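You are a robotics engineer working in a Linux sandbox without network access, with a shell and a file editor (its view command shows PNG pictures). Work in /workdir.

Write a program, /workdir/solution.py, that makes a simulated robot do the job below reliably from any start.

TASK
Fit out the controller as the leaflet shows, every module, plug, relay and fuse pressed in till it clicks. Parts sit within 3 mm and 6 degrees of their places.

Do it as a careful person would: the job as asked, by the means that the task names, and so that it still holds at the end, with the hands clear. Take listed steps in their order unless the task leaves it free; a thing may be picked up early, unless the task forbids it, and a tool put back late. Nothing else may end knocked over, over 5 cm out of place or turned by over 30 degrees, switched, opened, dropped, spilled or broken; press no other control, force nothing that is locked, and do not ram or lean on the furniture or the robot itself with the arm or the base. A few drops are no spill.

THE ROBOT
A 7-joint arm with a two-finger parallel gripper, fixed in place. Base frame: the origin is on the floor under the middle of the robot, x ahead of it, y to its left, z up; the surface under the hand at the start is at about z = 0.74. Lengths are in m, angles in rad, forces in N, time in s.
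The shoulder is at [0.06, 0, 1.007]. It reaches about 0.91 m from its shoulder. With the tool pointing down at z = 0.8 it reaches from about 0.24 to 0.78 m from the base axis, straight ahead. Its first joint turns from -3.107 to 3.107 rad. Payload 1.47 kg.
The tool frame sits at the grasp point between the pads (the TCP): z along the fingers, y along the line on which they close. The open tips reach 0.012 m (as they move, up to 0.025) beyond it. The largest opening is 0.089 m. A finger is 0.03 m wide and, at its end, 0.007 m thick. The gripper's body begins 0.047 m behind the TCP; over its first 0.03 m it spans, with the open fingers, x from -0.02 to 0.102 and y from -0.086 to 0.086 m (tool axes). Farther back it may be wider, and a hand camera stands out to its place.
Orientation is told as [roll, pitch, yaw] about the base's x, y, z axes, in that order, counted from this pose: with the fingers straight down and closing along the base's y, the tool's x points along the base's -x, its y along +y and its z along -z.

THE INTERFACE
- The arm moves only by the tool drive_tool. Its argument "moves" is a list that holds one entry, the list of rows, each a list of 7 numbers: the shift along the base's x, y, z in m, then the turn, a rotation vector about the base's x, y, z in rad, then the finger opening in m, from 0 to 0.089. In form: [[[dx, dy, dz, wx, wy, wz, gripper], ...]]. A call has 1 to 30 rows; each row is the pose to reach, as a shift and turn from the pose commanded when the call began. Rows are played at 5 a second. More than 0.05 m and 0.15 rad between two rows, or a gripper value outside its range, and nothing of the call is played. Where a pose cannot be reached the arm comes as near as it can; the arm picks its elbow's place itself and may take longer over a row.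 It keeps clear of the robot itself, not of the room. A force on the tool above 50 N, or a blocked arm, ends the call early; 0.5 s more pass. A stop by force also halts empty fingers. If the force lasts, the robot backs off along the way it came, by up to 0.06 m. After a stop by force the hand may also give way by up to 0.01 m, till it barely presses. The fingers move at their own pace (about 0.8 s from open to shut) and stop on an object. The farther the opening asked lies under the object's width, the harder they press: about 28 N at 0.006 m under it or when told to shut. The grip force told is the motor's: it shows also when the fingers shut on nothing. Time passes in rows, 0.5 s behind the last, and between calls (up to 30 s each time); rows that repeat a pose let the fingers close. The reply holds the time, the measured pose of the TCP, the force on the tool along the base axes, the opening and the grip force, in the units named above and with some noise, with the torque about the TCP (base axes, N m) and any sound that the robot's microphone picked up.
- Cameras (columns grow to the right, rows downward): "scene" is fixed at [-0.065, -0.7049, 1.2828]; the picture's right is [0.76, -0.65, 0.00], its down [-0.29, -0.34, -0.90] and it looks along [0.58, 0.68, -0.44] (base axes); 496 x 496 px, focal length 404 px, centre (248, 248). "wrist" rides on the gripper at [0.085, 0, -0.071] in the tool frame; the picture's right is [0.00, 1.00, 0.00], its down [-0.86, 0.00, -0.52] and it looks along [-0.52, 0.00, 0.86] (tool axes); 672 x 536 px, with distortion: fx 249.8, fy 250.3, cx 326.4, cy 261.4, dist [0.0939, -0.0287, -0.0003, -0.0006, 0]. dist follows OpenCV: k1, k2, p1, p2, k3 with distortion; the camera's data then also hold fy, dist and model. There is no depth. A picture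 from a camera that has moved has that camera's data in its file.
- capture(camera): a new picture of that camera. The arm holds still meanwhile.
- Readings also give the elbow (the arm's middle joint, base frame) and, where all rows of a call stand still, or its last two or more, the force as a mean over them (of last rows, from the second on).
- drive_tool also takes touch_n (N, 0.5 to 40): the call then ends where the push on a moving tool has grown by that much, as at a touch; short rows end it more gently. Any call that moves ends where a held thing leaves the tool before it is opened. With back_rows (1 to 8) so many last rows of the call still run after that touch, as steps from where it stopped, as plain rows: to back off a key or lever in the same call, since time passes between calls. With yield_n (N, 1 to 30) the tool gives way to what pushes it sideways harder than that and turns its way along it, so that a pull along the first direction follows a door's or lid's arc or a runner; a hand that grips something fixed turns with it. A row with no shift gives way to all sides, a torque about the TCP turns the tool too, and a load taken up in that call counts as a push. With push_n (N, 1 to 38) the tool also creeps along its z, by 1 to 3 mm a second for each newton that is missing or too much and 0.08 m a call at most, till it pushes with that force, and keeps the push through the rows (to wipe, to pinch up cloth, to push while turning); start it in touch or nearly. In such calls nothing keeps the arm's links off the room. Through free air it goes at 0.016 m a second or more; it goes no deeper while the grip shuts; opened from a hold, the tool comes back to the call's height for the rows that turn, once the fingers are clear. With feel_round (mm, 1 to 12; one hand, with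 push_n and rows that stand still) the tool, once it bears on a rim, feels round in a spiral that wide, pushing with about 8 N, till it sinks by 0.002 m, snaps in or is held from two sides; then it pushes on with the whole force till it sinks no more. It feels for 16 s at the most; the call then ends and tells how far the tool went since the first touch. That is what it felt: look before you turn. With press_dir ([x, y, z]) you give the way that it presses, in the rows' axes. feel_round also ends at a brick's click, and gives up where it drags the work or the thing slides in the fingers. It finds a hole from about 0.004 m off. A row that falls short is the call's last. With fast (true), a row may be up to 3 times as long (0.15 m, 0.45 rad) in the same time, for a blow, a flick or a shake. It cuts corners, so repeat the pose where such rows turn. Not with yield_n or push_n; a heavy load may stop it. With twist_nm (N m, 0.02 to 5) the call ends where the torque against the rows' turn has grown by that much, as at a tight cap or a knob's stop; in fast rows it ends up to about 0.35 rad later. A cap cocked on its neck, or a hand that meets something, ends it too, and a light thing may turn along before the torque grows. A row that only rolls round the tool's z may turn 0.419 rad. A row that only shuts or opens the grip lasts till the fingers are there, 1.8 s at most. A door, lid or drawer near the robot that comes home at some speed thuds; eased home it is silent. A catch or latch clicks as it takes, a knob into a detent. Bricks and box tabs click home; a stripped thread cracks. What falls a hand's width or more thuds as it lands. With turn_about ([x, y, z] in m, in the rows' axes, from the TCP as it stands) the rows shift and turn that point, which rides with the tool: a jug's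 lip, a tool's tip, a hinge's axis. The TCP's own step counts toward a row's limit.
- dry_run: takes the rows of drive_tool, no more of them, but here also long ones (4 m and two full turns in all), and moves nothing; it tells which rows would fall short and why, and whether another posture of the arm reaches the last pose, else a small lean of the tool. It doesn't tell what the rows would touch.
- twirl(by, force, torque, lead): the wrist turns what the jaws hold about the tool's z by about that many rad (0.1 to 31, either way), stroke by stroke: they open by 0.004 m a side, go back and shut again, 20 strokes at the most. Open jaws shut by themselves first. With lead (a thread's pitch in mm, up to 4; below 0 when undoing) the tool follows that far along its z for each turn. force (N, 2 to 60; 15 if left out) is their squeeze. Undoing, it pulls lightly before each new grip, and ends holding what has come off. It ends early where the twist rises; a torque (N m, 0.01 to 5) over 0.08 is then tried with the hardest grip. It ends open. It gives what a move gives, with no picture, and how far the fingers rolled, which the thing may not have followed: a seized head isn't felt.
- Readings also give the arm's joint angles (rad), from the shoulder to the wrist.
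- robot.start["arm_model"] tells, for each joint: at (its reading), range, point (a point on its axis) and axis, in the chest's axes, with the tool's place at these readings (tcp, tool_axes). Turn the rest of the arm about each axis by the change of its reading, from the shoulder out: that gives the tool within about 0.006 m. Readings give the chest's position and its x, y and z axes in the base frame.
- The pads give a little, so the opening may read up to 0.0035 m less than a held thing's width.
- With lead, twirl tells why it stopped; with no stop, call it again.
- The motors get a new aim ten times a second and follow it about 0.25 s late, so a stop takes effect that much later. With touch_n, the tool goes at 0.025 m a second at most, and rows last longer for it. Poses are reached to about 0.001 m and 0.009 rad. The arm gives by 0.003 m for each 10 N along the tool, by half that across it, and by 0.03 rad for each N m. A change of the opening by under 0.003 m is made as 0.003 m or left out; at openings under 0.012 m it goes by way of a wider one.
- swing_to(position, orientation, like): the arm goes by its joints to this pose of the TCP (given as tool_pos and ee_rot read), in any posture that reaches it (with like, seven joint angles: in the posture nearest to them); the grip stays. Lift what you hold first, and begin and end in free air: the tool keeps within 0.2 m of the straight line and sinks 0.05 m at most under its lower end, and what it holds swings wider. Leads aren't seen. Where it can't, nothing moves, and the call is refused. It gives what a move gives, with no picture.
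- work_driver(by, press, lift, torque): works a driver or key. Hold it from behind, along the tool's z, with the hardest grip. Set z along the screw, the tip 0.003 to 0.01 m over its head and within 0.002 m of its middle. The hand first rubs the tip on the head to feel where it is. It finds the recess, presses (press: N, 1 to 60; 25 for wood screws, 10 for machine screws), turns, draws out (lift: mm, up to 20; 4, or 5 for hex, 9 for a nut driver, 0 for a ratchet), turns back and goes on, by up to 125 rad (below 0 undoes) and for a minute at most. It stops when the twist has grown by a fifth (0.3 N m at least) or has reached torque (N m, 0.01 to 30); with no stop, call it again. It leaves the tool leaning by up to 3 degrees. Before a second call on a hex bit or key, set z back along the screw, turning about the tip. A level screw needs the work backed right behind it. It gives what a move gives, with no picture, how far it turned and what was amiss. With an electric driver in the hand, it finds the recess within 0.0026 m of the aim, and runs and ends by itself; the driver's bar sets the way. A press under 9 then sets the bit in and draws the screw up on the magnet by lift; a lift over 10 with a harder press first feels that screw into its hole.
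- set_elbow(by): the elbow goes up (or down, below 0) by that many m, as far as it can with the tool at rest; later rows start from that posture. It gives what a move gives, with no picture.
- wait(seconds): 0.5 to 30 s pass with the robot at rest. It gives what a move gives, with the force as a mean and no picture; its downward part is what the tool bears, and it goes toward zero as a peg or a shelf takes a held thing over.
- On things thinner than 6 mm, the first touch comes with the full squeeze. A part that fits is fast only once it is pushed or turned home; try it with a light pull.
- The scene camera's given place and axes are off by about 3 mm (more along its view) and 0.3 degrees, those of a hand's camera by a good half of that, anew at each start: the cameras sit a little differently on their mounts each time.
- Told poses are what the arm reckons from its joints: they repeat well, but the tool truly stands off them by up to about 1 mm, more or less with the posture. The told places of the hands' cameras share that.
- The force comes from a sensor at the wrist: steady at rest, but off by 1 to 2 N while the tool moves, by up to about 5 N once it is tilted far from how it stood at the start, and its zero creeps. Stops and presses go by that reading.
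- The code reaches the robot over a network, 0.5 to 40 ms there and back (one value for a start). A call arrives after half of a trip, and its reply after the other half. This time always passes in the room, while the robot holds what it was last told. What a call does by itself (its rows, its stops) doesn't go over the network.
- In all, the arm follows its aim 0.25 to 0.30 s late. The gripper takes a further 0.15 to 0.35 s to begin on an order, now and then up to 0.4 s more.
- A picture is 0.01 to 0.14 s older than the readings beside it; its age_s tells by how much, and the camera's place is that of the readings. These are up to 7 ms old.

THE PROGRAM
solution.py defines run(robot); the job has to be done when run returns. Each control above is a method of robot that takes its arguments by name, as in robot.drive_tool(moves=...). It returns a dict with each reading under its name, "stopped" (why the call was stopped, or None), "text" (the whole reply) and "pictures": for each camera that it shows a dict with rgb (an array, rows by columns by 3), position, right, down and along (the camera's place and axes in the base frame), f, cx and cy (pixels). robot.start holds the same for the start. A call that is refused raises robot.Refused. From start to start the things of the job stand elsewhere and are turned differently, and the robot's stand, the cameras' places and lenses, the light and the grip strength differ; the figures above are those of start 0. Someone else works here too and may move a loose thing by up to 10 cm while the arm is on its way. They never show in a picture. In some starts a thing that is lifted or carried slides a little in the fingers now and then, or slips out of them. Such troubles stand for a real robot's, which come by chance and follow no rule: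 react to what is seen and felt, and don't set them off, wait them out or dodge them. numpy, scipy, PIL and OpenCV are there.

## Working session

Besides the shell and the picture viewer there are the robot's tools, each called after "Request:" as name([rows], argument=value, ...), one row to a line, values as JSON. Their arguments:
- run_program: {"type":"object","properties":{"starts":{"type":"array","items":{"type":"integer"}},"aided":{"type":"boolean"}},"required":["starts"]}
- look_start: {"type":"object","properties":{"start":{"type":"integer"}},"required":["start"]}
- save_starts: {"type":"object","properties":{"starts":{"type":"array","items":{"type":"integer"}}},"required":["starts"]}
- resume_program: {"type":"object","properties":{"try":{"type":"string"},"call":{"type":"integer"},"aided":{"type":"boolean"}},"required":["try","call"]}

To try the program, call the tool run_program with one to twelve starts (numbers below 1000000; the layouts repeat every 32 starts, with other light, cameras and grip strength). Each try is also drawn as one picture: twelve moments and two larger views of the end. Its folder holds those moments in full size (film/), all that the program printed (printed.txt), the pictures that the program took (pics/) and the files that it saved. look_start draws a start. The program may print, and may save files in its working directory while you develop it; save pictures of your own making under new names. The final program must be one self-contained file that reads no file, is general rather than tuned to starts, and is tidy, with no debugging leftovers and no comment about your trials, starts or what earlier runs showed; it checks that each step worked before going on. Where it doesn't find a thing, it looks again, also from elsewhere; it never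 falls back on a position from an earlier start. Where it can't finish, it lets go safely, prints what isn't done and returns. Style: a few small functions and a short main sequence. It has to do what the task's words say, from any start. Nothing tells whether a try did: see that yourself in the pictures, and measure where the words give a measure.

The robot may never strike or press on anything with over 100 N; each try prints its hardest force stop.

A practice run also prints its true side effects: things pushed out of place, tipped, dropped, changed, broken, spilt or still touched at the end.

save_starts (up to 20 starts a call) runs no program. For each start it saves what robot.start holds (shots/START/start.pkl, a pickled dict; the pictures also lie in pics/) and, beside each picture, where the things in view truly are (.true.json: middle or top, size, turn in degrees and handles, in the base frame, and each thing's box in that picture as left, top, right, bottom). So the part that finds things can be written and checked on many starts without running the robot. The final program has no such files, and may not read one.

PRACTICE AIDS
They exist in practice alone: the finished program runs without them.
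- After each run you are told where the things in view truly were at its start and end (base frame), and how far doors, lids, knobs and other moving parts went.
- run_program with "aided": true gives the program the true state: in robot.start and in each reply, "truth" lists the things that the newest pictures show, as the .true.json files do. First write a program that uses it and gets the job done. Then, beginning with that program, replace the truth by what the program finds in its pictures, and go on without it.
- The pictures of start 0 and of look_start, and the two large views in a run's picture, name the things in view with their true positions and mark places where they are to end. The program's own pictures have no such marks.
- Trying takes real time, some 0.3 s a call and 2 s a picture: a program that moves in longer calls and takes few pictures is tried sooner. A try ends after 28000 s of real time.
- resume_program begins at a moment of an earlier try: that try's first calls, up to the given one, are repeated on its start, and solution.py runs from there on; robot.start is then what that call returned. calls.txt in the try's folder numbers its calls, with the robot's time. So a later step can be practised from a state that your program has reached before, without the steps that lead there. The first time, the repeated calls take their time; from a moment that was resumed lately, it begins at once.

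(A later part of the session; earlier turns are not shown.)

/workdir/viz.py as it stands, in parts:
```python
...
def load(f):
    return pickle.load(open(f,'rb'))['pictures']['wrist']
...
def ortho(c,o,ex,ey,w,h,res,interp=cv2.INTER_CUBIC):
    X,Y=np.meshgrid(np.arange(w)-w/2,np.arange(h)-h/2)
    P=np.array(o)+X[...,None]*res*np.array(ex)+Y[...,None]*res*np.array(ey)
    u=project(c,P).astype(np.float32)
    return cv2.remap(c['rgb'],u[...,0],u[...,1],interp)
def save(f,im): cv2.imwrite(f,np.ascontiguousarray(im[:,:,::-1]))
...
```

View /workdir/v/a.png

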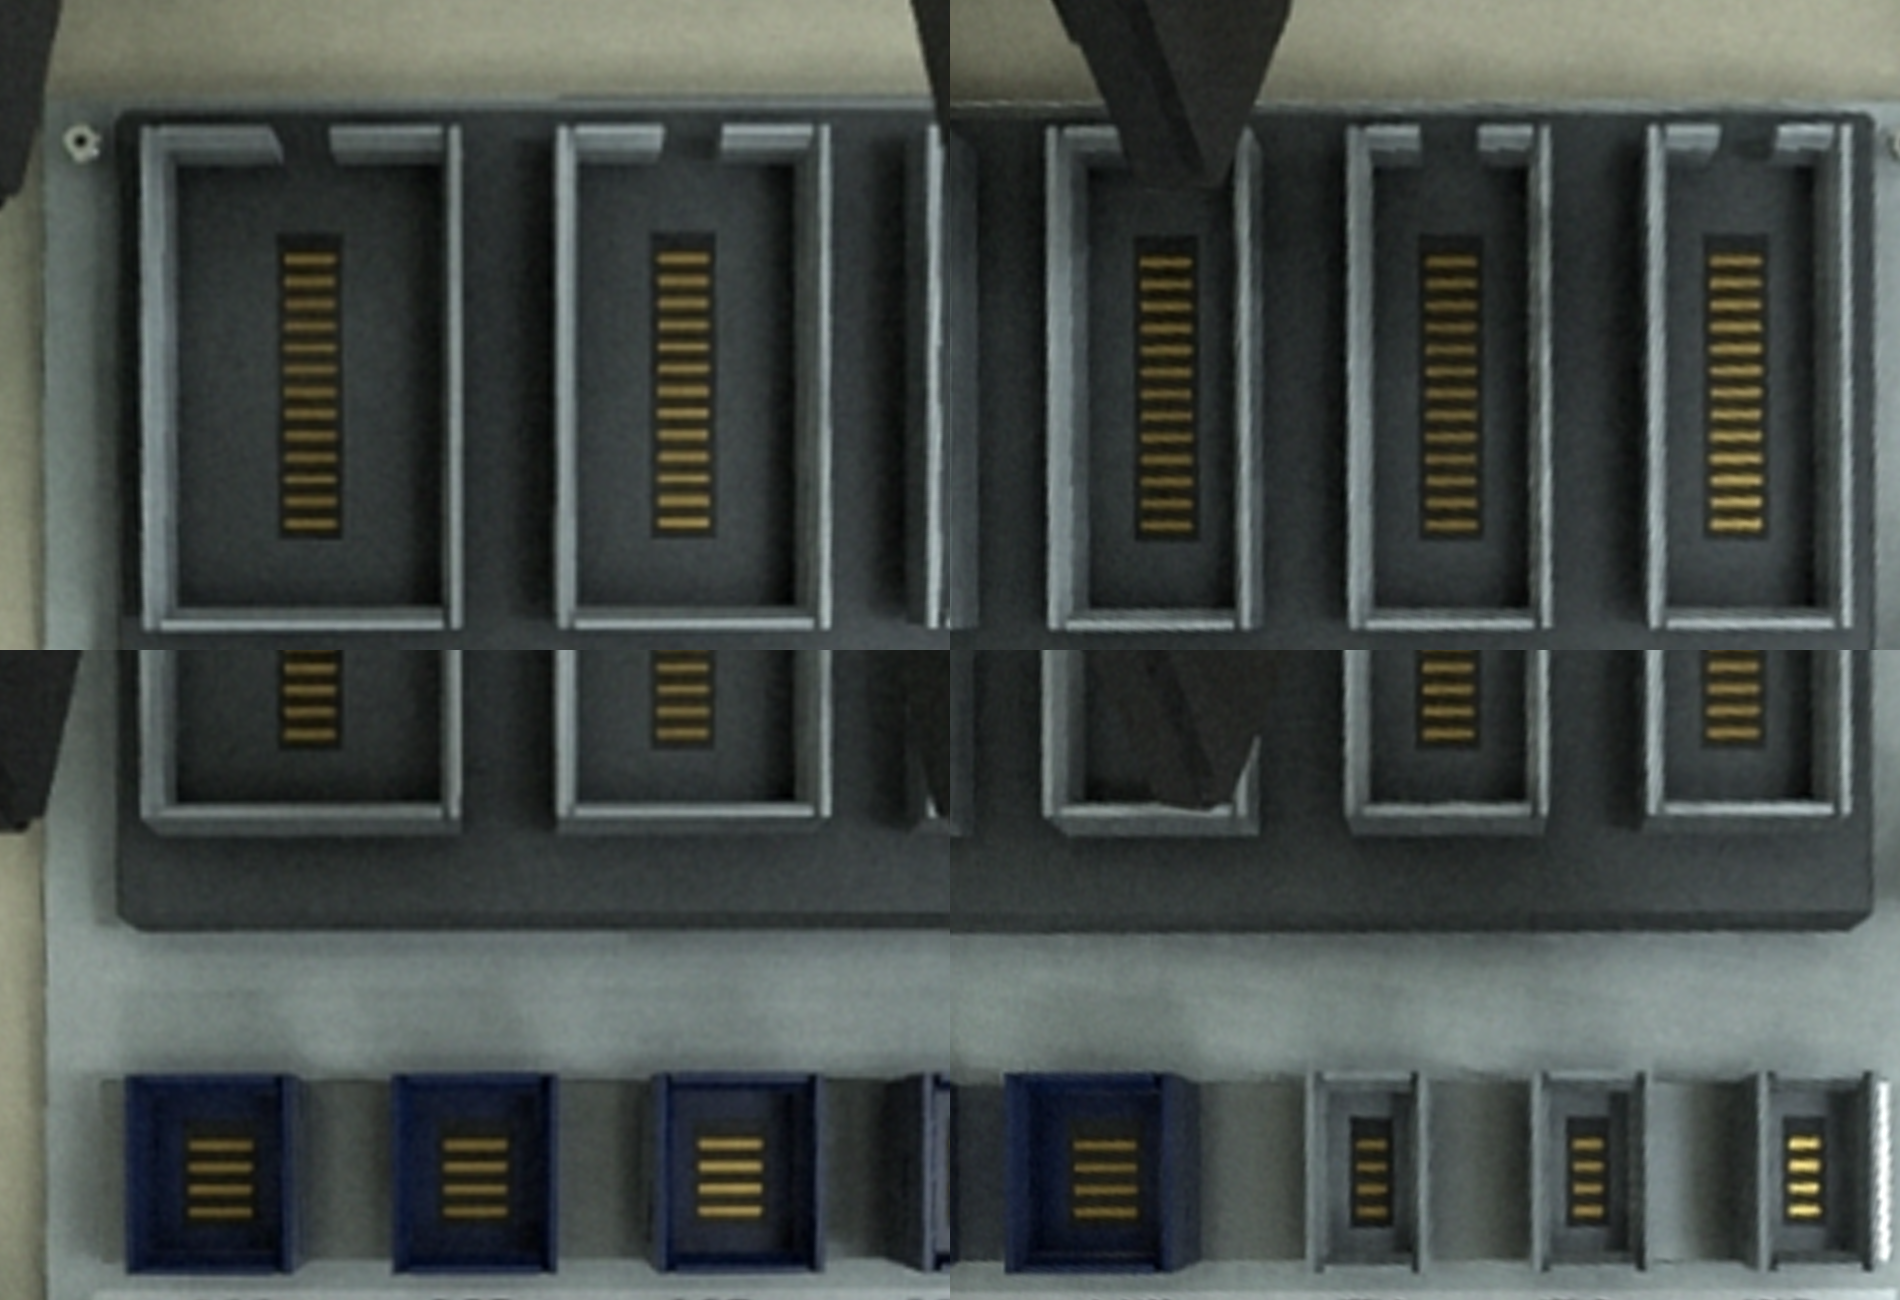

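```bash
cd /workdir; python3 -c "
import pickle, numpy as np
from scipy.spatial.transform import Rotation as Rot
for s in range(6):
    d=pickle.load(open(f'shots/{s}/start.pkl','rb')); c=d['pictures']['wrist']
    R=Rot.from_euler('xyz',d['ee_rot']).as_matrix()@np.diag([-1,1,-1])
    print(s,np.round(R.T@(c['position']-d['tool_pos']),4),np.round(R.T@c['right'],4),np.round(R.T@c['along'],4),c['cx'],c['cy'], np.round(d['arm_model']['point'][0],4))
from viz import *
d='runs/005_start4/'
T=pickle.load(open(d+'b0.pkl','rb'))['truth']
import glob
ims=[]
for k in [0,2,4,1,3,13]:
    row=[]
    for j in range(4):
        c=dict(load(d+f'p{k}_{j}.pkl')); t=np.array(T[k]['centre']); v=t-c['position']; v/=np.linalg.norm(v)
        ex=np.cross(v,[0,0,1]); ex/=np.linalg.norm(ex); ey=np.cross(v,ex)
        row.append(ortho(c,t,ex,ey,330,330,0.00033 if k in(0,2,4) else 0.00017))
    ims.append(np.vstack(row))
save('v/a.png',np.hstack(ims))
"
```

```text
0 [ 0.0858  0.0001 -0.0706] [-0.0011  1.      0.0011] [-0.5165 -0.0014  0.8562] 326.4 261.4 [0.06 0.   0.  ]
1 [ 0.0845 -0.0002 -0.0707] [-1.e-04  1.e+00 -1.e-04] [-5.162e-01  1.000e-04  8.565e-01] 326.4 261.4 [0.06 0.   0.  ]
2 [ 0.0852  0.0007 -0.0708] [ 1.0e-04  1.0e+00 -1.4e-03] [-0.5162  0.0013  0.8564] 326.4 261.4 [0.06 0.   0.  ]
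3 [ 0.0847  0.0002 -0.0706] [9.e-04 1.e+00 9.e-04] [-5.172e-01 -3.000e-04  8.558e-01] 326.4 261.4 [0.06 0.   0.  ]
4 [ 0.0846 -0.0001 -0.0709] [ 7.e-04  1.e+00 -1.e-04] [-5.164e-01  5.000e-04  8.564e-01] 326.4 261.4 [0.06 0.   0.  ]
5 [ 0.0854 -0.     -0.0706] [-1.2e-03  1.0e+00  3.0e-04] [-0.5159 -0.001   0.8567] 326.4 261.4 [0.06 0.   0.  ]
```

View /workdir/v/a.png

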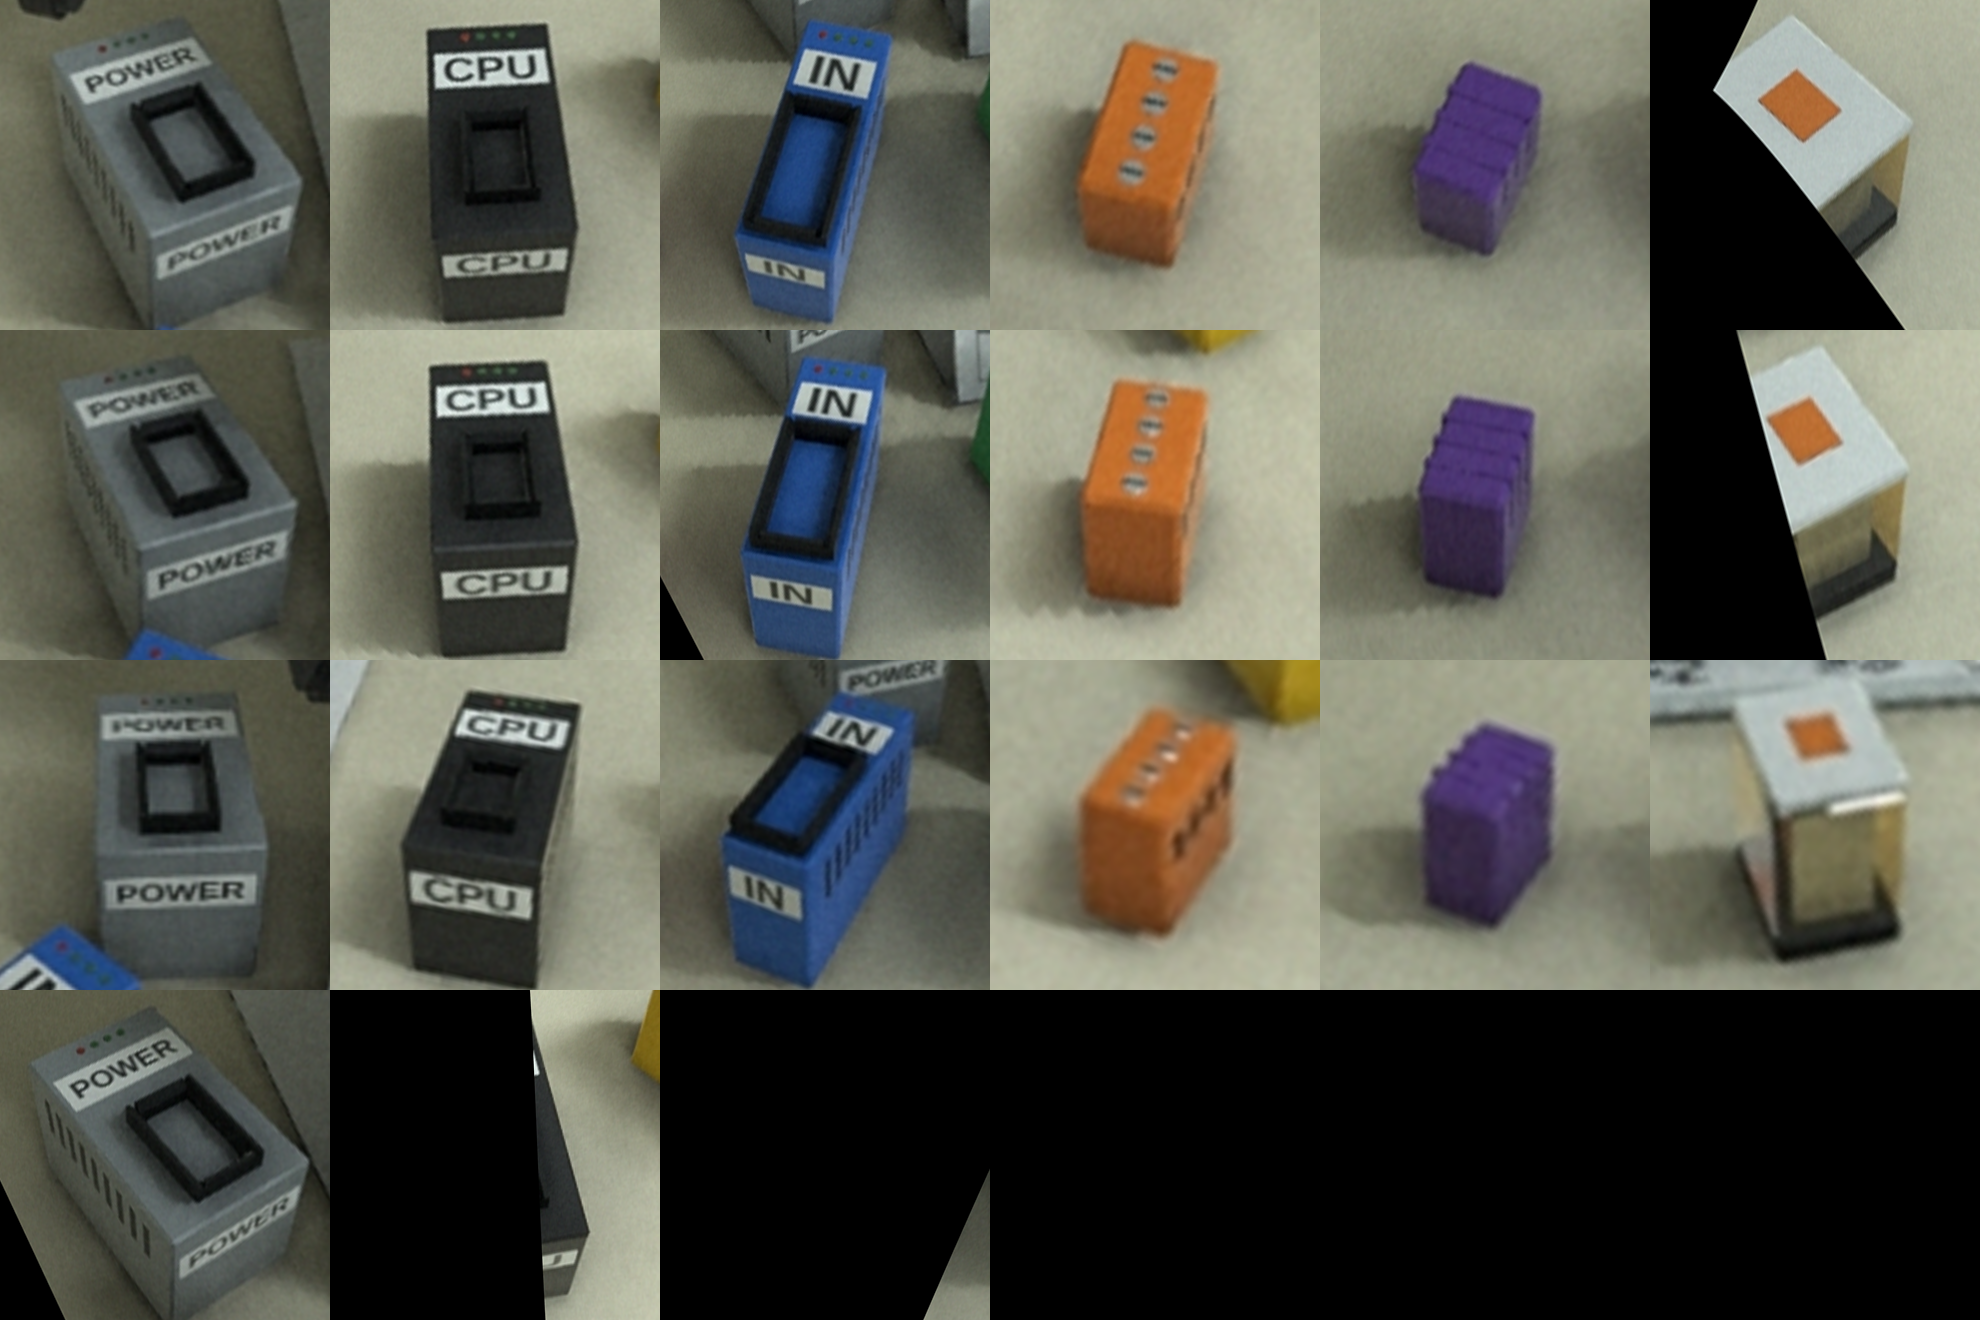

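```bash
cd /workdir; cat > lib1.py <<'EOF'
import numpy as np, pickle, json
from scipy.spatial.transform import Rotation as Rot
R0=np.diag([-1.,1,-1])
CAM=np.array([0.085,0,-0.071])
def att(yaw=0,pitch=0):
    """camera on the far side; pitch>0 points the fingers away from the robot"""
    return Rot.from_euler('ZY',[yaw,-pitch]).as_matrix()@np.diag([1.,-1,-1])
def rpy(R): return [float(v) for v in Rot.from_matrix(R@R0).as_euler('xyz')]
def campose(target,dist,R,off=0.0):
    a=np.arctan2(0.5165,0.8562)-off
    d=R@np.array([-np.sin(a),0,np.cos(a)])
    return np.array(target)-dist*d-R@CAM
class Arm:
    def __init__(s,robot):
        s.r=robot; s.gap=min(0.089,robot.start['finger_gap']); s.take(robot.start)
    def take(s,r):
        s.last=r; s.p=np.array(r['tool_pos']); s.R=Rot.from_euler('xyz',r['ee_rot']).as_matrix()@R0
        return r
    def go(s,p,R=None,gap=None,step=0.045,hold=1,**kw):
        p=np.array(p,float); R=s.R if R is None else R
        if gap is not None: s.gap=gap
        while True:
            d=p-s.p; w=Rot.from_matrix(R@s.R.T).as_rotvec()
            n=max(1,int(np.ceil(max(np.linalg.norm(d)/step,np.linalg.norm(w)/0.14))))
            m=min(n,30-hold)
            rows=[list(d*k/n)+list(w*k/n)+[s.gap] for k in range(1,m+1)]
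            rows+= [rows[-1]]*hold
            s.take(s.r.drive_tool(moves=[[[float(x) for x in r] for r in rows]],**kw))
            if s.last['stopped'] or m==n: break
        s.err=np.r_[(s.p-p)*1000,Rot.from_matrix(s.R@R.T).as_rotvec()*1000]
        if not kw and (np.abs(s.err[:3]).max()>3 or s.last['stopped']): print('SHORT',p,s.last['text'])
        return s.last
    def swing(s,p,R,like):
        return s.take(s.r.swing_to(position=[float(v) for v in p],orientation=rpy(R),like=[float(v) for v in like]))
    def snap(s,tag,cam='wrist'):
        r=s.r.capture(camera=cam); r=dict(r); r['p']=s.p; r['R']=s.R; r['last']={k:v for k,v in s.last.items() if k not in('pictures','truth')}
        pickle.dump(r,open(f'{tag}.pkl','wb'))
        return r
EOF
cat lib1.py > solution.py; cat >> solution.py <<'EOF'
np.set_printoptions(precision=3,suppress=True,linewidth=200)
def run(robot):
    a=Arm(robot)
    T=robot.start['truth']
    r=a.swing([0.45,0,1.02],att(0,0.3),[0,0,0,1.6,0,1.3,0]); print(r['text'])
    n=0
    for y in (0.1,0,-0.1):
        for x,pitch,yaw,dist in [(0.64,0.54,0,0.17),(0.55,0.54,0,0.16),(0.62,0.1,0,0.17),(0.55,0.1,0,0.16),(0.58,0.2,0.9,0.18),(0.58,0.2,-0.9,0.18)]:
            R=att(yaw,pitch)
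            a.go(campose([x,y,0.76],dist,R,0.15),R); a.snap(f'b{n}'); n+=1
            print(n,a.err,np.array(a.last['joint angles']))
    a.go([0.5,0,0.95],att(0,0.3))
    for k,t in enumerate(T):
        c=np.array(t['centre']); c[2]=t['foot_top_z'][1]
        yaw=np.radians(t['yaw']+90)
        if k not in (1,2,3,4,10,11,13): continue
        a.go([c[0]-0.05,c[1],0.9],att(0,0.3))
        for j,(pitch,dy) in enumerate([(0.54,0),(0.0,0),(0.1,1.0),(0.1,-1.0)]):
            R=att(yaw+dy,pitch)
            p=campose(c,0.125,R,0.15); p[2]=max(p[2],0.83 if k in (0,2,4,6,8,10) else 0.815)
            a.go(p,R); a.snap(f'p{k}_{j}')
        a.go([c[0]-0.05,c[1],0.9],att(0,0.3))
    sc=robot.start['pictures']['scene']
    p=np.array([0.15,-0.68,1.06]); a.go([0.4,-0.4,1.06],att(-0.8,0)); 
    az=np.arctan2(*(p-sc['position'])[1::-1])
    for j,(yaw,g) in enumerate([(az-np.pi/2,0.089),(az-np.pi/2,0.02),(az-np.pi,0.089),(az-np.pi,0.05),(az-np.pi,0.03),(az-np.pi,0.014)]):
        a.go(p,att(yaw,0.0),gap=g,hold=6); a.snap(f'g{j}','scene'); a.snap(f'w{j}')
    print(a.last['text'])
EOF
```

```text
(no output)
```

Request:
run_program(starts=[4], aided=true)

```text
start 4: the program ran to its end; ended at 147 s after 127 calls; force stops 0; side effects: none; picture: runs/006_start4/film.png
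truly, at the start (base frame, m): grey power module middle [0.793, 0.293, 0.771], turned -68.0 degrees; orange supply plug middle [0.552, -0.305, 0.753], turned -112.0 degrees; black processor module middle [0.744, -0.268, 0.771], turned -93.0 degrees; purple memory key middle [0.516, 0.345, 0.753], turned -117.0 degrees; blue input module middle [0.68, 0.3, 0.771], turned -113.0 degrees; blue terminal plug middle [0.512, 0.292, 0.753], turned -66.0 degrees; red output module middle [0.71, -0.469, 0.771], turned -63.0 degrees; red terminal plug middle [0.465, -0.314, 0.753], turned -59.0 degrees; yellow analogue module middle [0.764, -0.37, 0.771], turned -56.0 degrees; yellow terminal plug middle [0.616, -0.324, 0.753], turned -65.0 degrees; green bus module middle [0.676, 0.213, 0.771], turned -78.0 degrees; green terminal plug middle [0.506, 0.201, 0.753], turned -64.0 degrees; plug-in relay middle [0.404, 0.392, 0.758], turned -77.0 degrees; plug-in relay middle [0.446, -0.163, 0.758], turned -79.0 degrees; plug-in relay middle [0.409, 0.321, 0.758], turned -45.0 degrees; plug-in relay middle [0.599, -0.231, 0.758], turned -112.0 degrees
truly, at the end (base frame, m): grey power module middle [0.793, 0.293, 0.771], turned -68.0 degrees; orange supply plug middle [0.552, -0.305, 0.753], turned -112.0 degrees; black processor module middle [0.744, -0.268, 0.771], turned -93.0 degrees; purple memory key middle [0.516, 0.345, 0.753], turned -117.0 degrees; blue input module middle [0.68, 0.3, 0.771], turned -113.0 degrees; blue terminal plug middle [0.512, 0.292, 0.753], turned -66.0 degrees; red output module middle [0.71, -0.469, 0.771], turned -63.0 degrees; red terminal plug middle [0.465, -0.314, 0.753], turned -59.0 degrees; yellow analogue module middle [0.764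, -0.37, 0.771], turned -56.0 degrees; yellow terminal plug middle [0.616, -0.324, 0.753], turned -65.0 degrees; green bus module middle [0.676, 0.213, 0.771], turned -78.0 degrees; green terminal plug middle [0.506, 0.201, 0.753], turned -64.0 degrees; plug-in relay middle [0.404, 0.392, 0.758], turned -77.0 degrees; plug-in relay middle [0.446, -0.163, 0.758], turned -79.0 degrees; plug-in relay middle [0.409, 0.321, 0.758], turned -45.0 degrees; plug-in relay middle [0.599, -0.231, 0.758], turned -112.0 degrees
der); short by 0.028 m and 0.122 rad)
joints allow a turn about the tool's z of: [3.665, -2.443]
chest position: [0.0, 0.0, 1.007]
chest axes: [[1.0, 0.0, 0.0], [0.0, 1.0, 0.0], [0.0, 0.0, 1.0]]
SHORT [ 0.15 -0.68  1.06] time: 144.6
tool_pos: [0.3552, -0.446, 1.0597]
ee_rot: [0.011, 0.009, 2.347]
force: [0.1, -0.1, -0.2]
torque: [0.0, 0.01, 0.01]
finger_gap: 0.05
gripper_force: 0.0
joint angles: [-3.061, -0.7, 1.58, 1.504, 0.696, 1.604, -0.648]
elbow: [0.252, -0.0371, 1.231]
out of reach, approached as far as the arm can: row 1 (row 1: joint 1 at its end (1 is at the shoulder); short by 0.028 m and 0.122 rad)
joints allow a turn about the tool's z of: [3.665, -2.443]
chest position: [0.0, 0.0, 1.007]
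chest axes: [[1.0, 0.0, 0.0], [0.0, 1.0, 0.0], [0.0, 0.0, 1.0]]
SHORT [ 0.15 -0.68  1.06] time: 146.0
tool_pos: [0.3549, -0.4461, 1.06]
ee_rot: [0.009, 0.009, 2.347]
force: [0.1, -0.1, -0.1]
torque: [0.0, 0.02, 0.01]
finger_gap: 0.0299
gripper_force: 0.1
joint angles: [-3.061, -0.672, 1.604, 1.506, 0.67, 1.588, -0.632]
elbow: [0.247, -0.0381, 1.235]
out of reach, approached as far as the arm can: row 1 (row 1: joint 1 at its end (1 is at the shoulder); short by 0.028 m and 0.122 rad)
joints allow a turn about the tool's z of: [3.665, -2.443]
chest position: [0.0, 0.0, 1.007]
chest axes: [[1.0, 0.0, 0.0], [0.0, 1.0, 0.0], [0.0, 0.0, 1.0]]
SHORT [ 0.15 -0.68  1.06] time: 147.4
tool_pos: [0.3544, -0.4466, 1.0598]
ee_rot: [0.011, 0.008, 2.339]
force: [0.0, 0.0, 0.1]
torque: [-0.01, 0.0, 0.01]
finger_gap: 0.0139
gripper_force: 0.0
joint angles: [-3.065, -0.696, 1.583, 1.503, 0.695, 1.602, -0.639]
elbow: [0.2521, -0.038, 1.2309]
out of reach, approached as far as the arm can: row 1 (row 1: joint 1 at its end (1 is at the shoulder); short by 0.027 m and 0.122 rad)
joints allow a turn about the tool's z of: [3.665, -2.443]
chest position: [0.0, 0.0, 1.007]
chest axes: [[1.0, 0.0, 0.0], [0.0, 1.0, 0.0], [0.0, 0.0, 1.0]]
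time: 147.4
tool_pos: [0.3544, -0.4466, 1.0598]
ee_rot: [0.011, 0.008, 2.339]
force: [0.0, 0.0, 0.1]
torque: [-0.01, 0.0, 0.01]
finger_gap: 0.0139
gripper_force: 0.0
joint angles: [-3.065, -0.696, 1.583, 1.503, 0.695, 1.602, -0.639]
elbow: [0.2521, -0.038, 1.2309]
out of reach, approached as far as the arm can: row 1 (row 1: joint 1 at its end (1 is at the shoulder); short by 0.027 m and 0.122 rad)
joints allow a turn about the tool's z of: [3.665, -2.443]
chest position: [0.0, 0.0, 1.007]
chest axes: [[1.0, 0.0, 0.0], [0.0, 1.0, 0.0], [0.0, 0.0, 1.0]]
```

```bash
cd /workdir; grep -v -E "chest|force|torque|finger_gap|allow|elbow|ee_rot" runs/006_start4/printed.txt | head -42 | cut -c1-200
```

```text
time: 3.4
tool_pos: [0.4495, -0.0003, 1.0196]
joint angles: [-0.656, -0.63, 0.552, 2.456, 0.433, 0.976, -0.346]
1 [ 0.235  0.2   -0.163  1.716  1.     1.435] [-2.36  -0.307  2.653  2.438  0.398 -0.089 -0.056]
2 [ 0.168 -0.3    0.629  1.715 -1.     1.436] [-1.946 -0.164  2.365  2.728  0.518 -0.227 -0.082]
3 [ 0.619  0.1   -0.433  2.985 -1.001 -0.292] [-2.103 -0.515  2.22   1.998  0.559  0.787 -0.188]
4 [-0.995  0.2    0.841 -8.954 -2.998 -1.319] [-1.803 -0.319  2.026  2.304  0.433  0.637 -0.086]
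5 [ 0.576 -0.111 -0.693 -0.445  9.106  3.963] [-2.229 -0.297  2.306  2.178  0.574  0.709 -1.218]
6 [-0.124  0.511 -0.193 -3.134 -2.486 -0.593] [-1.691 -0.668  1.902  2.077  0.609  0.829  0.794]
7 [ 0.235 -0.1    1.237 -2.573 -0.998 -3.136] [-2.876 -0.262  3.044  2.386  1.073 -0.082 -0.909]
8 [-0.032 -0.1   -0.171 -1.715 -1.    -1.436] [-2.464 -0.148  2.656  2.447  2.229 -0.054 -2.026]
9 [-0.081 -0.9   -0.933  2.986  1.999 -0.296] [-2.056 -0.742  1.901  2.002  0.902  0.96  -0.595]
10 [-0.495  1.    -0.059 -0.001  1.     1.593] [-1.773 -0.632  1.73   2.295  0.894  0.84  -0.628]
11 [ 0.276  0.189  0.507 -1.645 -3.696  3.796] [-2.162 -0.45   1.99   2.152  0.808  0.853 -1.58 ]
12 [ 0.476 -0.089  0.107  0.251 -3.547 -4.994] [-1.735 -0.92   1.689  2.133  0.965  0.965  0.37 ]
13 [-0.465 -0.1    0.137  3.432  1.001  2.647] [-2.183 -0.572  2.011  2.285  1.625  0.49  -1.431]
14 [-0.132 -0.3   -0.171 -4.304  4.992  1.033] [-1.962 -0.33   1.847  2.546  1.756  0.323 -1.688]
15 [ 0.619 -0.1    0.167 -2.985 -1.001  0.106] [-2.285 -0.745  1.932  1.962  0.902  0.97  -0.777]
16 [ 0.305 -0.2    0.241  3.98  -0.001 -0.193] [-2.061 -0.62   1.78   2.25   0.892  0.855 -0.85 ]
17 [-0.624  0.489 -0.493 -3.226 -2.442 -5.2  ] [-2.454 -0.51   2.049  2.059  0.826  0.939 -1.768]
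18 [-0.124 -0.089  0.107 -3.834 -8.04   0.218] [-1.937 -0.88   1.703  2.152  0.983  0.915  0.148]
SHORT [ 0.72  -0.302  0.844] time: 63.7
tool_pos: [0.7063, -0.2678, 0.8466]
joint angles: [-3.056, -1.408, 1.597, 0.871, 1.449, 1.641, -0.81]
out of reach, approached as far as the arm can: row 1 (row 1: joint 1 at its end (1 is at the shoulder); short by 0.003 m and 0.052 rad)
SHORT [ 0.15 -0.68  1.06] time: 140.4
tool_pos: [0.3573, -0.4439, 1.0596]
joint angles: [-3.06, -0.67, 1.606, 1.506, 0.672, 1.592, -0.639]
out of reach, approached as far as the arm can: row 2 (row 2: joint 1 at its end (1 is at the shoulder); short by 0.022 m and 0.017 rad)
SHORT [ 0.15 -0.68  1.06] time: 141.8
tool_pos: [0.3567, -0.4448, 1.0595]
joint angles: [-3.058, -0.705, 1.574, 1.504, 0.705, 1.607, -0.66]
out of reach, approached as far as the arm can: row 1 (row 1: joint 1 at its end (1 is at the shoulder); short by 0.044 m and 0.017 rad)
SHORT [ 0.15 -0.68  1.06] time: 143.3
tool_pos: [0.356, -0.445, 1.0596]
joint angles: [-3.06, -0.668, 1.607, 1.508, 0.665, 1.587, -0.635]
out of reach, approached as far as the arm can: row 1 (row 1: joint 1 at its end (1 is at the shoulder); short by 0.028 m and 0.122 rad)
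SHORT [ 0.15 -0.68  1.06] time: 144.6
tool_pos: [0.3552, -0.446, 1.0597]
joint angles: [-3.061, -0.7, 1.58, 1.504, 0.696, 1.604, -0.648]
out of reach, approached as far as the arm can: row 1 (row 1: joint 1 at its end (1 is at the shoulder); short by 0.028 m and 0.122 rad)
SHORT [ 0.15 -0.68  1.06] time: 146.0
```

```bash
cd /workdir; cat >> lib1.py <<'EOF'
class Kin:
    def __init__(s,start):
        m=start['arm_model']; s.at=np.array(m['at']); s.o=np.array(start['chest position'])
        s.pt=np.array(m['point'])+s.o; s.ax=np.array(m['axis']); s.ax/=np.linalg.norm(s.ax,axis=1)[:,None]
        s.tcp=np.array(m['tcp'])+s.o; s.R=Rot.from_matrix(np.array(m['tool_axes']).T).as_matrix()
    def fk(s,q):
        R=np.eye(3); t=np.zeros(3); A=[];P=[]
        for a,p,d in zip(s.ax,s.pt,np.array(q)-s.at):
            A.append(R@a); P.append(R@p+t)
            Q=Rot.from_rotvec(a*d).as_matrix(); t=t+R@(p-Q@p); R=R@Q
        x=R@s.tcp+t; A=np.array(A)
        return x,R@s.R,np.vstack([np.cross(A,x-np.array(P)).T,A.T])
    def ik(s,p,R):
        w=p-0.247*R[:,2]; az=np.arctan2(w[1],w[0]-0.06); yaw=np.arctan2(R[0,1],-R[1,1])
        q=np.array([az,0.2,0,1.6,0,1.2,az-yaw]); free=[0,1,3,4,5,6]
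        for i in range(80):
            x,Q,J=s.fk(q); e=np.r_[p-x,Rot.from_matrix(R@Q.T).as_rotvec()]
            if np.abs(e).max()<1e-4: return q
            J=J[:,free]; d=J.T@np.linalg.solve(J@J.T+1e-4*np.eye(6),e)
            q[free]+=d*min(1,0.3/np.abs(d).max())
        return None
EOF
python3 -c "
from lib1 import *
np.set_printoptions(precision=3,suppress=True,linewidth=200)
d=pickle.load(open('shots/4/start.pkl','rb')); k=Kin(d)
print(k.fk(d['joint angles'])[:2])
for p,y,t in [([0.45,0,1.02],0,0.3),([0.65,0,0.8],0,0.2),([0.54,0.1,0.8],0,0.2),([0.54,0.1,0.9],0,0.2),([0.38,-0.2,0.76],0.7,0.2),([0.38,-0.2,0.88],0.7,0.2),([0.79,0.29,0.79],0.4,0.5),([0.65,0,0.9],0,0.54),([0.55,0.3,0.95],0,0.54),([0.55,0.3,0.95],0,0.2)]:
    print(p,y,t,k.ik(np.array(p),att(y,t)))
"
cat lib1.py > solution.py; cat >> solution.py <<'EOF'
np.set_printoptions(precision=3,suppress=True,linewidth=200)
def run(robot):
    a=Arm(robot); k=Kin(robot.start)
    def sw(p,R):
        q=k.ik(np.array(p),R); t=a.last['time']; a.swing(p,R,q); print('swing',q,np.array(a.last['joint angles']),(a.p-p)*1000,round(a.last['time']-t,1))
    def go(p,R,**kw):
        t=a.last['time']; a.go(p,R,**kw); print('go',np.array(p),a.err,np.array(a.last['joint angles']),round(a.last['time']-t,1))
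    sw([0.5,0,0.95],att(0,0.2))
    sw([0.38,-0.2,0.9],att(0.7,0.2))
    go([0.38,-0.2,0.8],att(0.7,0.2))
    go([0.38,-0.2,0.88],att(0.7,0.2))
    go([0.54,0.1,0.88],att(0,0.2))
    for i in range(3): go([0.54,0.1,0.83],att(0,0.2))
    for i in range(3): go([0.5405,0.1005,0.83],att(0,0.2),hold=3)
    go([0.54,0.1,0.88],att(0,0.2))
    go([0.4,0.35,0.88],att(-0.7,0.2))
    go([0.4,0.35,0.8],att(-0.7,0.2))
    go([0.4,0.35,0.9],att(-0.7,0.2))
    go([0.64,-0.1,0.9],att(0,0.2))
    sw([0.7,-0.3,0.9],att(0,0.4))
    sw([0.4,-0.45,1.06],att(-0.8,0))
    sc=robot.start['pictures']['scene']
    p=np.array([0.15,-0.68,1.06])
    az=np.arctan2(*(p-sc['position'])[1::-1])
    for j,(yaw,g) in enumerate([(az-np.pi/2,0.089),(az-np.pi/2,0.02),(az-np.pi,0.089),(az-np.pi,0.05),(az-np.pi,0.03),(az-np.pi,0.014)]):
        a.go(p,att(yaw,0.0),gap=g,hold=6); a.snap(f'g{j}','scene'); a.snap(f'w{j}')
EOF
```

```text
(array([ 0.528, -0.001,  1.032]), array([[-1.   , -0.001,  0.002],
       [-0.001,  1.   ,  0.001],
       [-0.002,  0.001, -1.   ]]))
[0.45, 0, 1.02] 0 0.3 [ 0.    -0.529  0.     2.474 -0.     0.896  0.   ]
[0.65, 0, 0.8] 0 0.2 [ 0.     0.5    0.     1.941 -0.     0.5    0.   ]
[0.54, 0.1, 0.8] 0 0.2 [ 0.209  0.247  0.     2.342 -0.118  0.359  0.315]
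[0.54, 0.1, 0.9] 0 0.2 [ 0.218  0.03   0.     2.272 -0.072  0.646  0.271]
[0.38, -0.2, 0.76] 0.7 0.2 [-0.59   0.135  0.     2.606  0.523  0.392 -1.775]
[0.38, -0.2, 0.88] 0.7 0.2 [-0.645 -0.208  0.     2.55   0.28   0.775 -1.544]
[0.79, 0.29, 0.79] 0.4 0.5 [ 0.377  1.036  0.     1.17   0.026  0.435 -0.044]
[0.65, 0, 0.9] 0 0.54 [ 0.     0.221  0.     2.208 -0.     0.172  0.   ]
[0.55, 0.3, 0.95] 0 0.54 [ 0.611  0.121  0.     2.107 -0.611  0.54   1.082]
[0.55, 0.3, 0.95] 0 0.2 [ 0.585  0.243  0.     1.835 -0.141  0.901  0.663]
```

Request:
run_program(starts=[4])

```text
start 4: the program ran to its end; ended at 41 s after 36 calls; force stops 0; side effects: none; picture: runs/007_start4/film.png
truly, at the start (base frame, m): grey power module middle [0.793, 0.293, 0.771], turned -68.0 degrees; orange supply plug middle [0.552, -0.305, 0.753], turned -112.0 degrees; black processor module middle [0.744, -0.268, 0.771], turned -93.0 degrees; purple memory key middle [0.516, 0.345, 0.753], turned -117.0 degrees; blue input module middle [0.68, 0.3, 0.771], turned -113.0 degrees; blue terminal plug middle [0.512, 0.292, 0.753], turned -66.0 degrees; red output module middle [0.71, -0.469, 0.771], turned -63.0 degrees; red terminal plug middle [0.465, -0.314, 0.753], turned -59.0 degrees; yellow analogue module middle [0.764, -0.37, 0.771], turned -56.0 degrees; yellow terminal plug middle [0.616, -0.324, 0.753], turned -65.0 degrees; green bus module middle [0.676, 0.213, 0.771], turned -78.0 degrees; green terminal plug middle [0.506, 0.201, 0.753], turned -64.0 degrees; plug-in relay middle [0.404, 0.392, 0.758], turned -77.0 degrees; plug-in relay middle [0.446, -0.163, 0.758], turned -79.0 degrees; plug-in relay middle [0.409, 0.321, 0.758], turned -45.0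 degrees; plug-in relay middle [0.599, -0.231, 0.758], turned -112.0 degrees
truly, at the end (base frame, m): grey power module middle [0.793, 0.293, 0.771], turned -68.0 degrees; orange supply plug middle [0.552, -0.305, 0.753], turned -112.0 degrees; black processor module middle [0.744, -0.268, 0.771], turned -93.0 degrees; purple memory key middle [0.516, 0.345, 0.753], turned -117.0 degrees; blue input module middle [0.68, 0.3, 0.771], turned -113.0 degrees; blue terminal plug middle [0.512, 0.292, 0.753], turned -66.0 degrees; red output module middle [0.71, -0.469, 0.771], turned -63.0 degrees; red terminal plug middle [0.465, -0.314, 0.753], turned -59.0 degrees; yellow analogue module middle [0.764, -0.37, 0.771], turned -56.0 degrees; yellow terminal plug middle [0.616, -0.324, 0.753], turned -65.0 degrees; green bus module middle [0.676, 0.213, 0.771], turned -78.0 degrees; green terminal plug middle [0.506, 0.201, 0.753], turned -64.0 degrees; plug-in relay middle [0.404, 0.392, 0.758], turned -77.0 degrees; plug-in relay middle [0.446, -0.163, 0.758], turned -79.0 degrees; plug-in relay middle [0.352, 0.38, 0.758], turned -47.0 degrees; plug-in relay middle [0.599, -0.231, 0.758], turned -112.0 degrees
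, approached as far as the arm can: row 1 (row 1: the arm is stretched; short by 0.03 m and 0.017 rad)
joints allow a turn about the tool's z of: [3.84, -2.443]
chest position: [0.0, 0.0, 1.007]
chest axes: [[1.0, 0.0, 0.0], [0.0, 1.0, 0.0], [0.0, 0.0, 1.0]]
SHORT [ 0.15 -0.68  1.06] time: 37.4
tool_pos: [0.1888, -0.64, 1.058]
ee_rot: [0.002, 0.0, 2.304]
force: [0.0, -0.3, 0.0]
torque: [0.04, 0.01, 0.01]
finger_gap: 0.0887
gripper_force: 0.0
joint angles: [-1.356, 0.915, -0.068, 0.405, 0.054, 1.822, -0.546]
elbow: [0.1129, -0.2591, 1.1442]
out of reach, approached as far as the arm can: row 2 (row 2: the arm is stretched; short by 0.006 m and 0.122 rad)
joints allow a turn about the tool's z of: [3.665, -2.618]
chest position: [0.0, 0.0, 1.007]
chest axes: [[1.0, 0.0, 0.0], [0.0, 1.0, 0.0], [0.0, 0.0, 1.0]]
SHORT [ 0.15 -0.68  1.06] time: 38.4
tool_pos: [0.185, -0.6415, 1.0577]
ee_rot: [0.004, 0.004, 2.177]
force: [0.2, -0.1, 0.1]
torque: [0.0, 0.03, 0.01]
finger_gap: 0.05
gripper_force: 0.1
joint angles: [-1.365, 0.958, -0.075, 0.326, 0.061, 1.854, -0.426]
elbow: [0.111, -0.265, 1.1328]
out of reach, approached as far as the arm can: row 2 (row 2: the arm is stretched; short by 0.006 m and 0.122 rad)
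joints allow a turn about the tool's z of: [3.491, -2.618]
chest position: [0.0, 0.0, 1.007]
chest axes: [[1.0, 0.0, 0.0], [0.0, 1.0, 0.0], [0.0, 0.0, 1.0]]
SHORT [ 0.15 -0.68  1.06] time: 39.9
tool_pos: [0.1814, -0.6433, 1.0564]
ee_rot: [0.003, 0.004, 2.047]
force: [0.2, -0.1, 0.1]
torque: [0.0, 0.03, 0.0]
finger_gap: 0.0299
gripper_force: 0.0
joint angles: [-1.367, 0.922, -0.079, 0.396, 0.063, 1.819, -0.305]
elbow: [0.11, -0.2601, 1.1421]
out of reach, approached as far as the arm can: row 2 (row 2: the arm is stretched; short by 0.007 m and 0.122 rad)
joints allow a turn about the tool's z of: [3.316, -2.793]
chest position: [0.0, 0.0, 1.007]
chest axes: [[1.0, 0.0, 0.0], [0.0, 1.0, 0.0], [0.0, 0.0, 1.0]]
SHORT [ 0.15 -0.68  1.06] time: 41.3
tool_pos: [0.1791, -0.6439, 1.0563]
ee_rot: [0.004, 0.006, 1.983]
force: [0.2, 0.0, 0.1]
torque: [-0.01, 0.02, 0.0]
finger_gap: 0.0139
gripper_force: 0.1
joint angles: [-1.37, 0.904, -0.072, 0.431, 0.056, 1.803, -0.243]
elbow: [0.1091, -0.258, 1.1469]
out of reach, approached as far as the arm can: row 1 (row 1: the arm is stretched; short by 0.003 m and 0.07 rad)
joints allow a turn about the tool's z of: [3.316, -2.793]
chest position: [0.0, 0.0, 1.007]
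chest axes: [[1.0, 0.0, 0.0], [0.0, 1.0, 0.0], [0.0, 0.0, 1.0]]
```

```bash
cd /workdir; grep -E "^(swing|go)" runs/007_start4/printed.txt | cut -c1-200; python3 -c "
from viz import *
ims=[]
for r,j in [('007',0),('007',1),('007',3),('007',5),('006',2),('006',5)]:
    d=pickle.load(open(f'runs/{r}_start4/g{j}.pkl','rb')); c=d['pictures']['scene']; R=d['R']; v=d['p']-c['position']
    print(j,R.T@v/np.linalg.norm(v),d['last']['finger_gap'])
    v[2]=0; ex=np.cross(v,[0,0,1]); ex/=np.linalg.norm(ex)
    im=ortho(c,d['p']+[0,0,0.1],ex,[0,0,-1],500,600,0.0005)
    for k in range(-12,13,2):
        cv2.line(im,(250+k*20,590),(250+k*20,600),(255,0,0)); cv2.line(im,(0,500-k*20-200),(10,500-k*20-200),(255,0,0))
    cv2.drawMarker(im,(250,500),(255,0,0))
    ims.append(im)
save('v/a.png',np.vstack([np.hstack(ims[:3]),np.hstack(ims[3:])]))
"
```

```text
swing [ 0.    -0.213  0.     2.378 -0.     0.776  0.   ] [ 0.021 -0.211 -0.021  2.377 -0.002  0.777 -0.002] [ 0.  -0.2 -0.3] 3.8
swing [-0.65  -0.248  0.     2.523  0.263  0.84  -1.524] [-0.62  -0.248 -0.031  2.522  0.255  0.84  -1.522] [ 0.2 -0.1  0.1] 2.4
go [ 0.38 -0.2   0.8 ] [-0.3   -0.3   -0.3    2.145  0.492 -5.009] [-0.572  0.002 -0.044  2.611  0.403  0.511 -1.663] 1.4
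go [ 0.38 -0.2   0.88] [ 0.1    0.2    0.7   -3.096 -3.927  2.597] [-0.586 -0.215 -0.058  2.555  0.264  0.768 -1.532] 1.1
go [0.54 0.1  0.88] [-0.2    0.7   -0.9    0.011  6.    -3.593] [-0.326  0.084  0.546  2.286 -0.154  0.6    0.337] 2.4
go [0.54 0.1  0.83] [ 0.6   -0.5    0.6    1.97  -5.996  3.996] [-0.36   0.204  0.56   2.327 -0.326  0.457  0.459] 1.2
go [0.54 0.1  0.83] [-0.2    0.2   -0.5    0.014  6.    -4.593] [-0.354  0.209  0.559  2.318 -0.325  0.475  0.468] 0.9
go [0.54 0.1  0.83] [-0.2    0.1    0.5    1.97  -5.996  3.996] [-0.358  0.202  0.56   2.33  -0.326  0.457  0.459] 1.0
go [0.54  0.101 0.83 ] [-0.1    0.2    0.    -4.902 -0.989 -5.588] [-0.346  0.208  0.553  2.318 -0.34   0.471  0.482] 1.3
go [0.54  0.101 0.83 ] [ 0.1   -0.3    0.    -0.011  6.     3.593] [-0.356  0.211  0.56   2.314 -0.323  0.476  0.456] 1.4
go [0.54  0.101 0.83 ] [ 0.1   -0.4    0.     6.86   1.005  2.98 ] [-0.361  0.208  0.564  2.323 -0.314  0.464  0.447] 1.4
go [0.54 0.1  0.88] [-0.6    0.4   -0.1   -2.943 -1.995 -4.192] [-0.387  0.079  0.609  2.295 -0.168  0.592  0.349] 1.1
go [0.4  0.35 0.88] [ 0.5   -0.2    0.     1.609 -2.656  4.005] [ 0.127  0.234  0.784  2.098 -0.461  0.932  1.881] 2.3
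go [0.4  0.35 0.8 ] [ 0.     0.1   -0.5   -5.033  1.636 -4.591] [ 0.192  0.422  0.703  2.128 -0.677  0.808  2.061] 1.2
go [0.4  0.35 0.9 ] [ 0.1   -0.3    0.5    4.723  2.557 -1.2  ] [ 0.103  0.195  0.81   2.075 -0.41   0.977  1.843] 1.3
go [ 0.64 -0.1   0.9 ] [ 0.2   -0.2   -0.3   -0.002  1.     3.593] [-0.576  0.358  0.435  1.874 -0.162  0.749 -0.077] 3.4
swing [-0.478  0.636  0.     1.469  0.282  0.698 -0.664] [-0.483  0.639  0.005  1.459  0.278  0.707 -0.663] [ 0.1 -0.9  0.4] 1.4
swing [-0.924  0.308  0.     1.382 -0.     1.452 -0.124] [-0.901  0.305 -0.026  1.384  0.009  1.45  -0.131] [0.8 0.6 0.2] 2.4
0 [-0.01098922 -0.91111372  0.41200854] 0.0887
1 [-0.01284076 -0.91065957  0.41295795] 0.0201
3 [-0.24589977 -0.87555777  0.41585081] 0.05
5 [-0.41358926 -0.80808403  0.41945694] 0.0139
2 [-0.08425284 -0.9504158   0.29935141] 0.0887
5 [-0.10085442 -0.94929408  0.29777363] 0.0139
```

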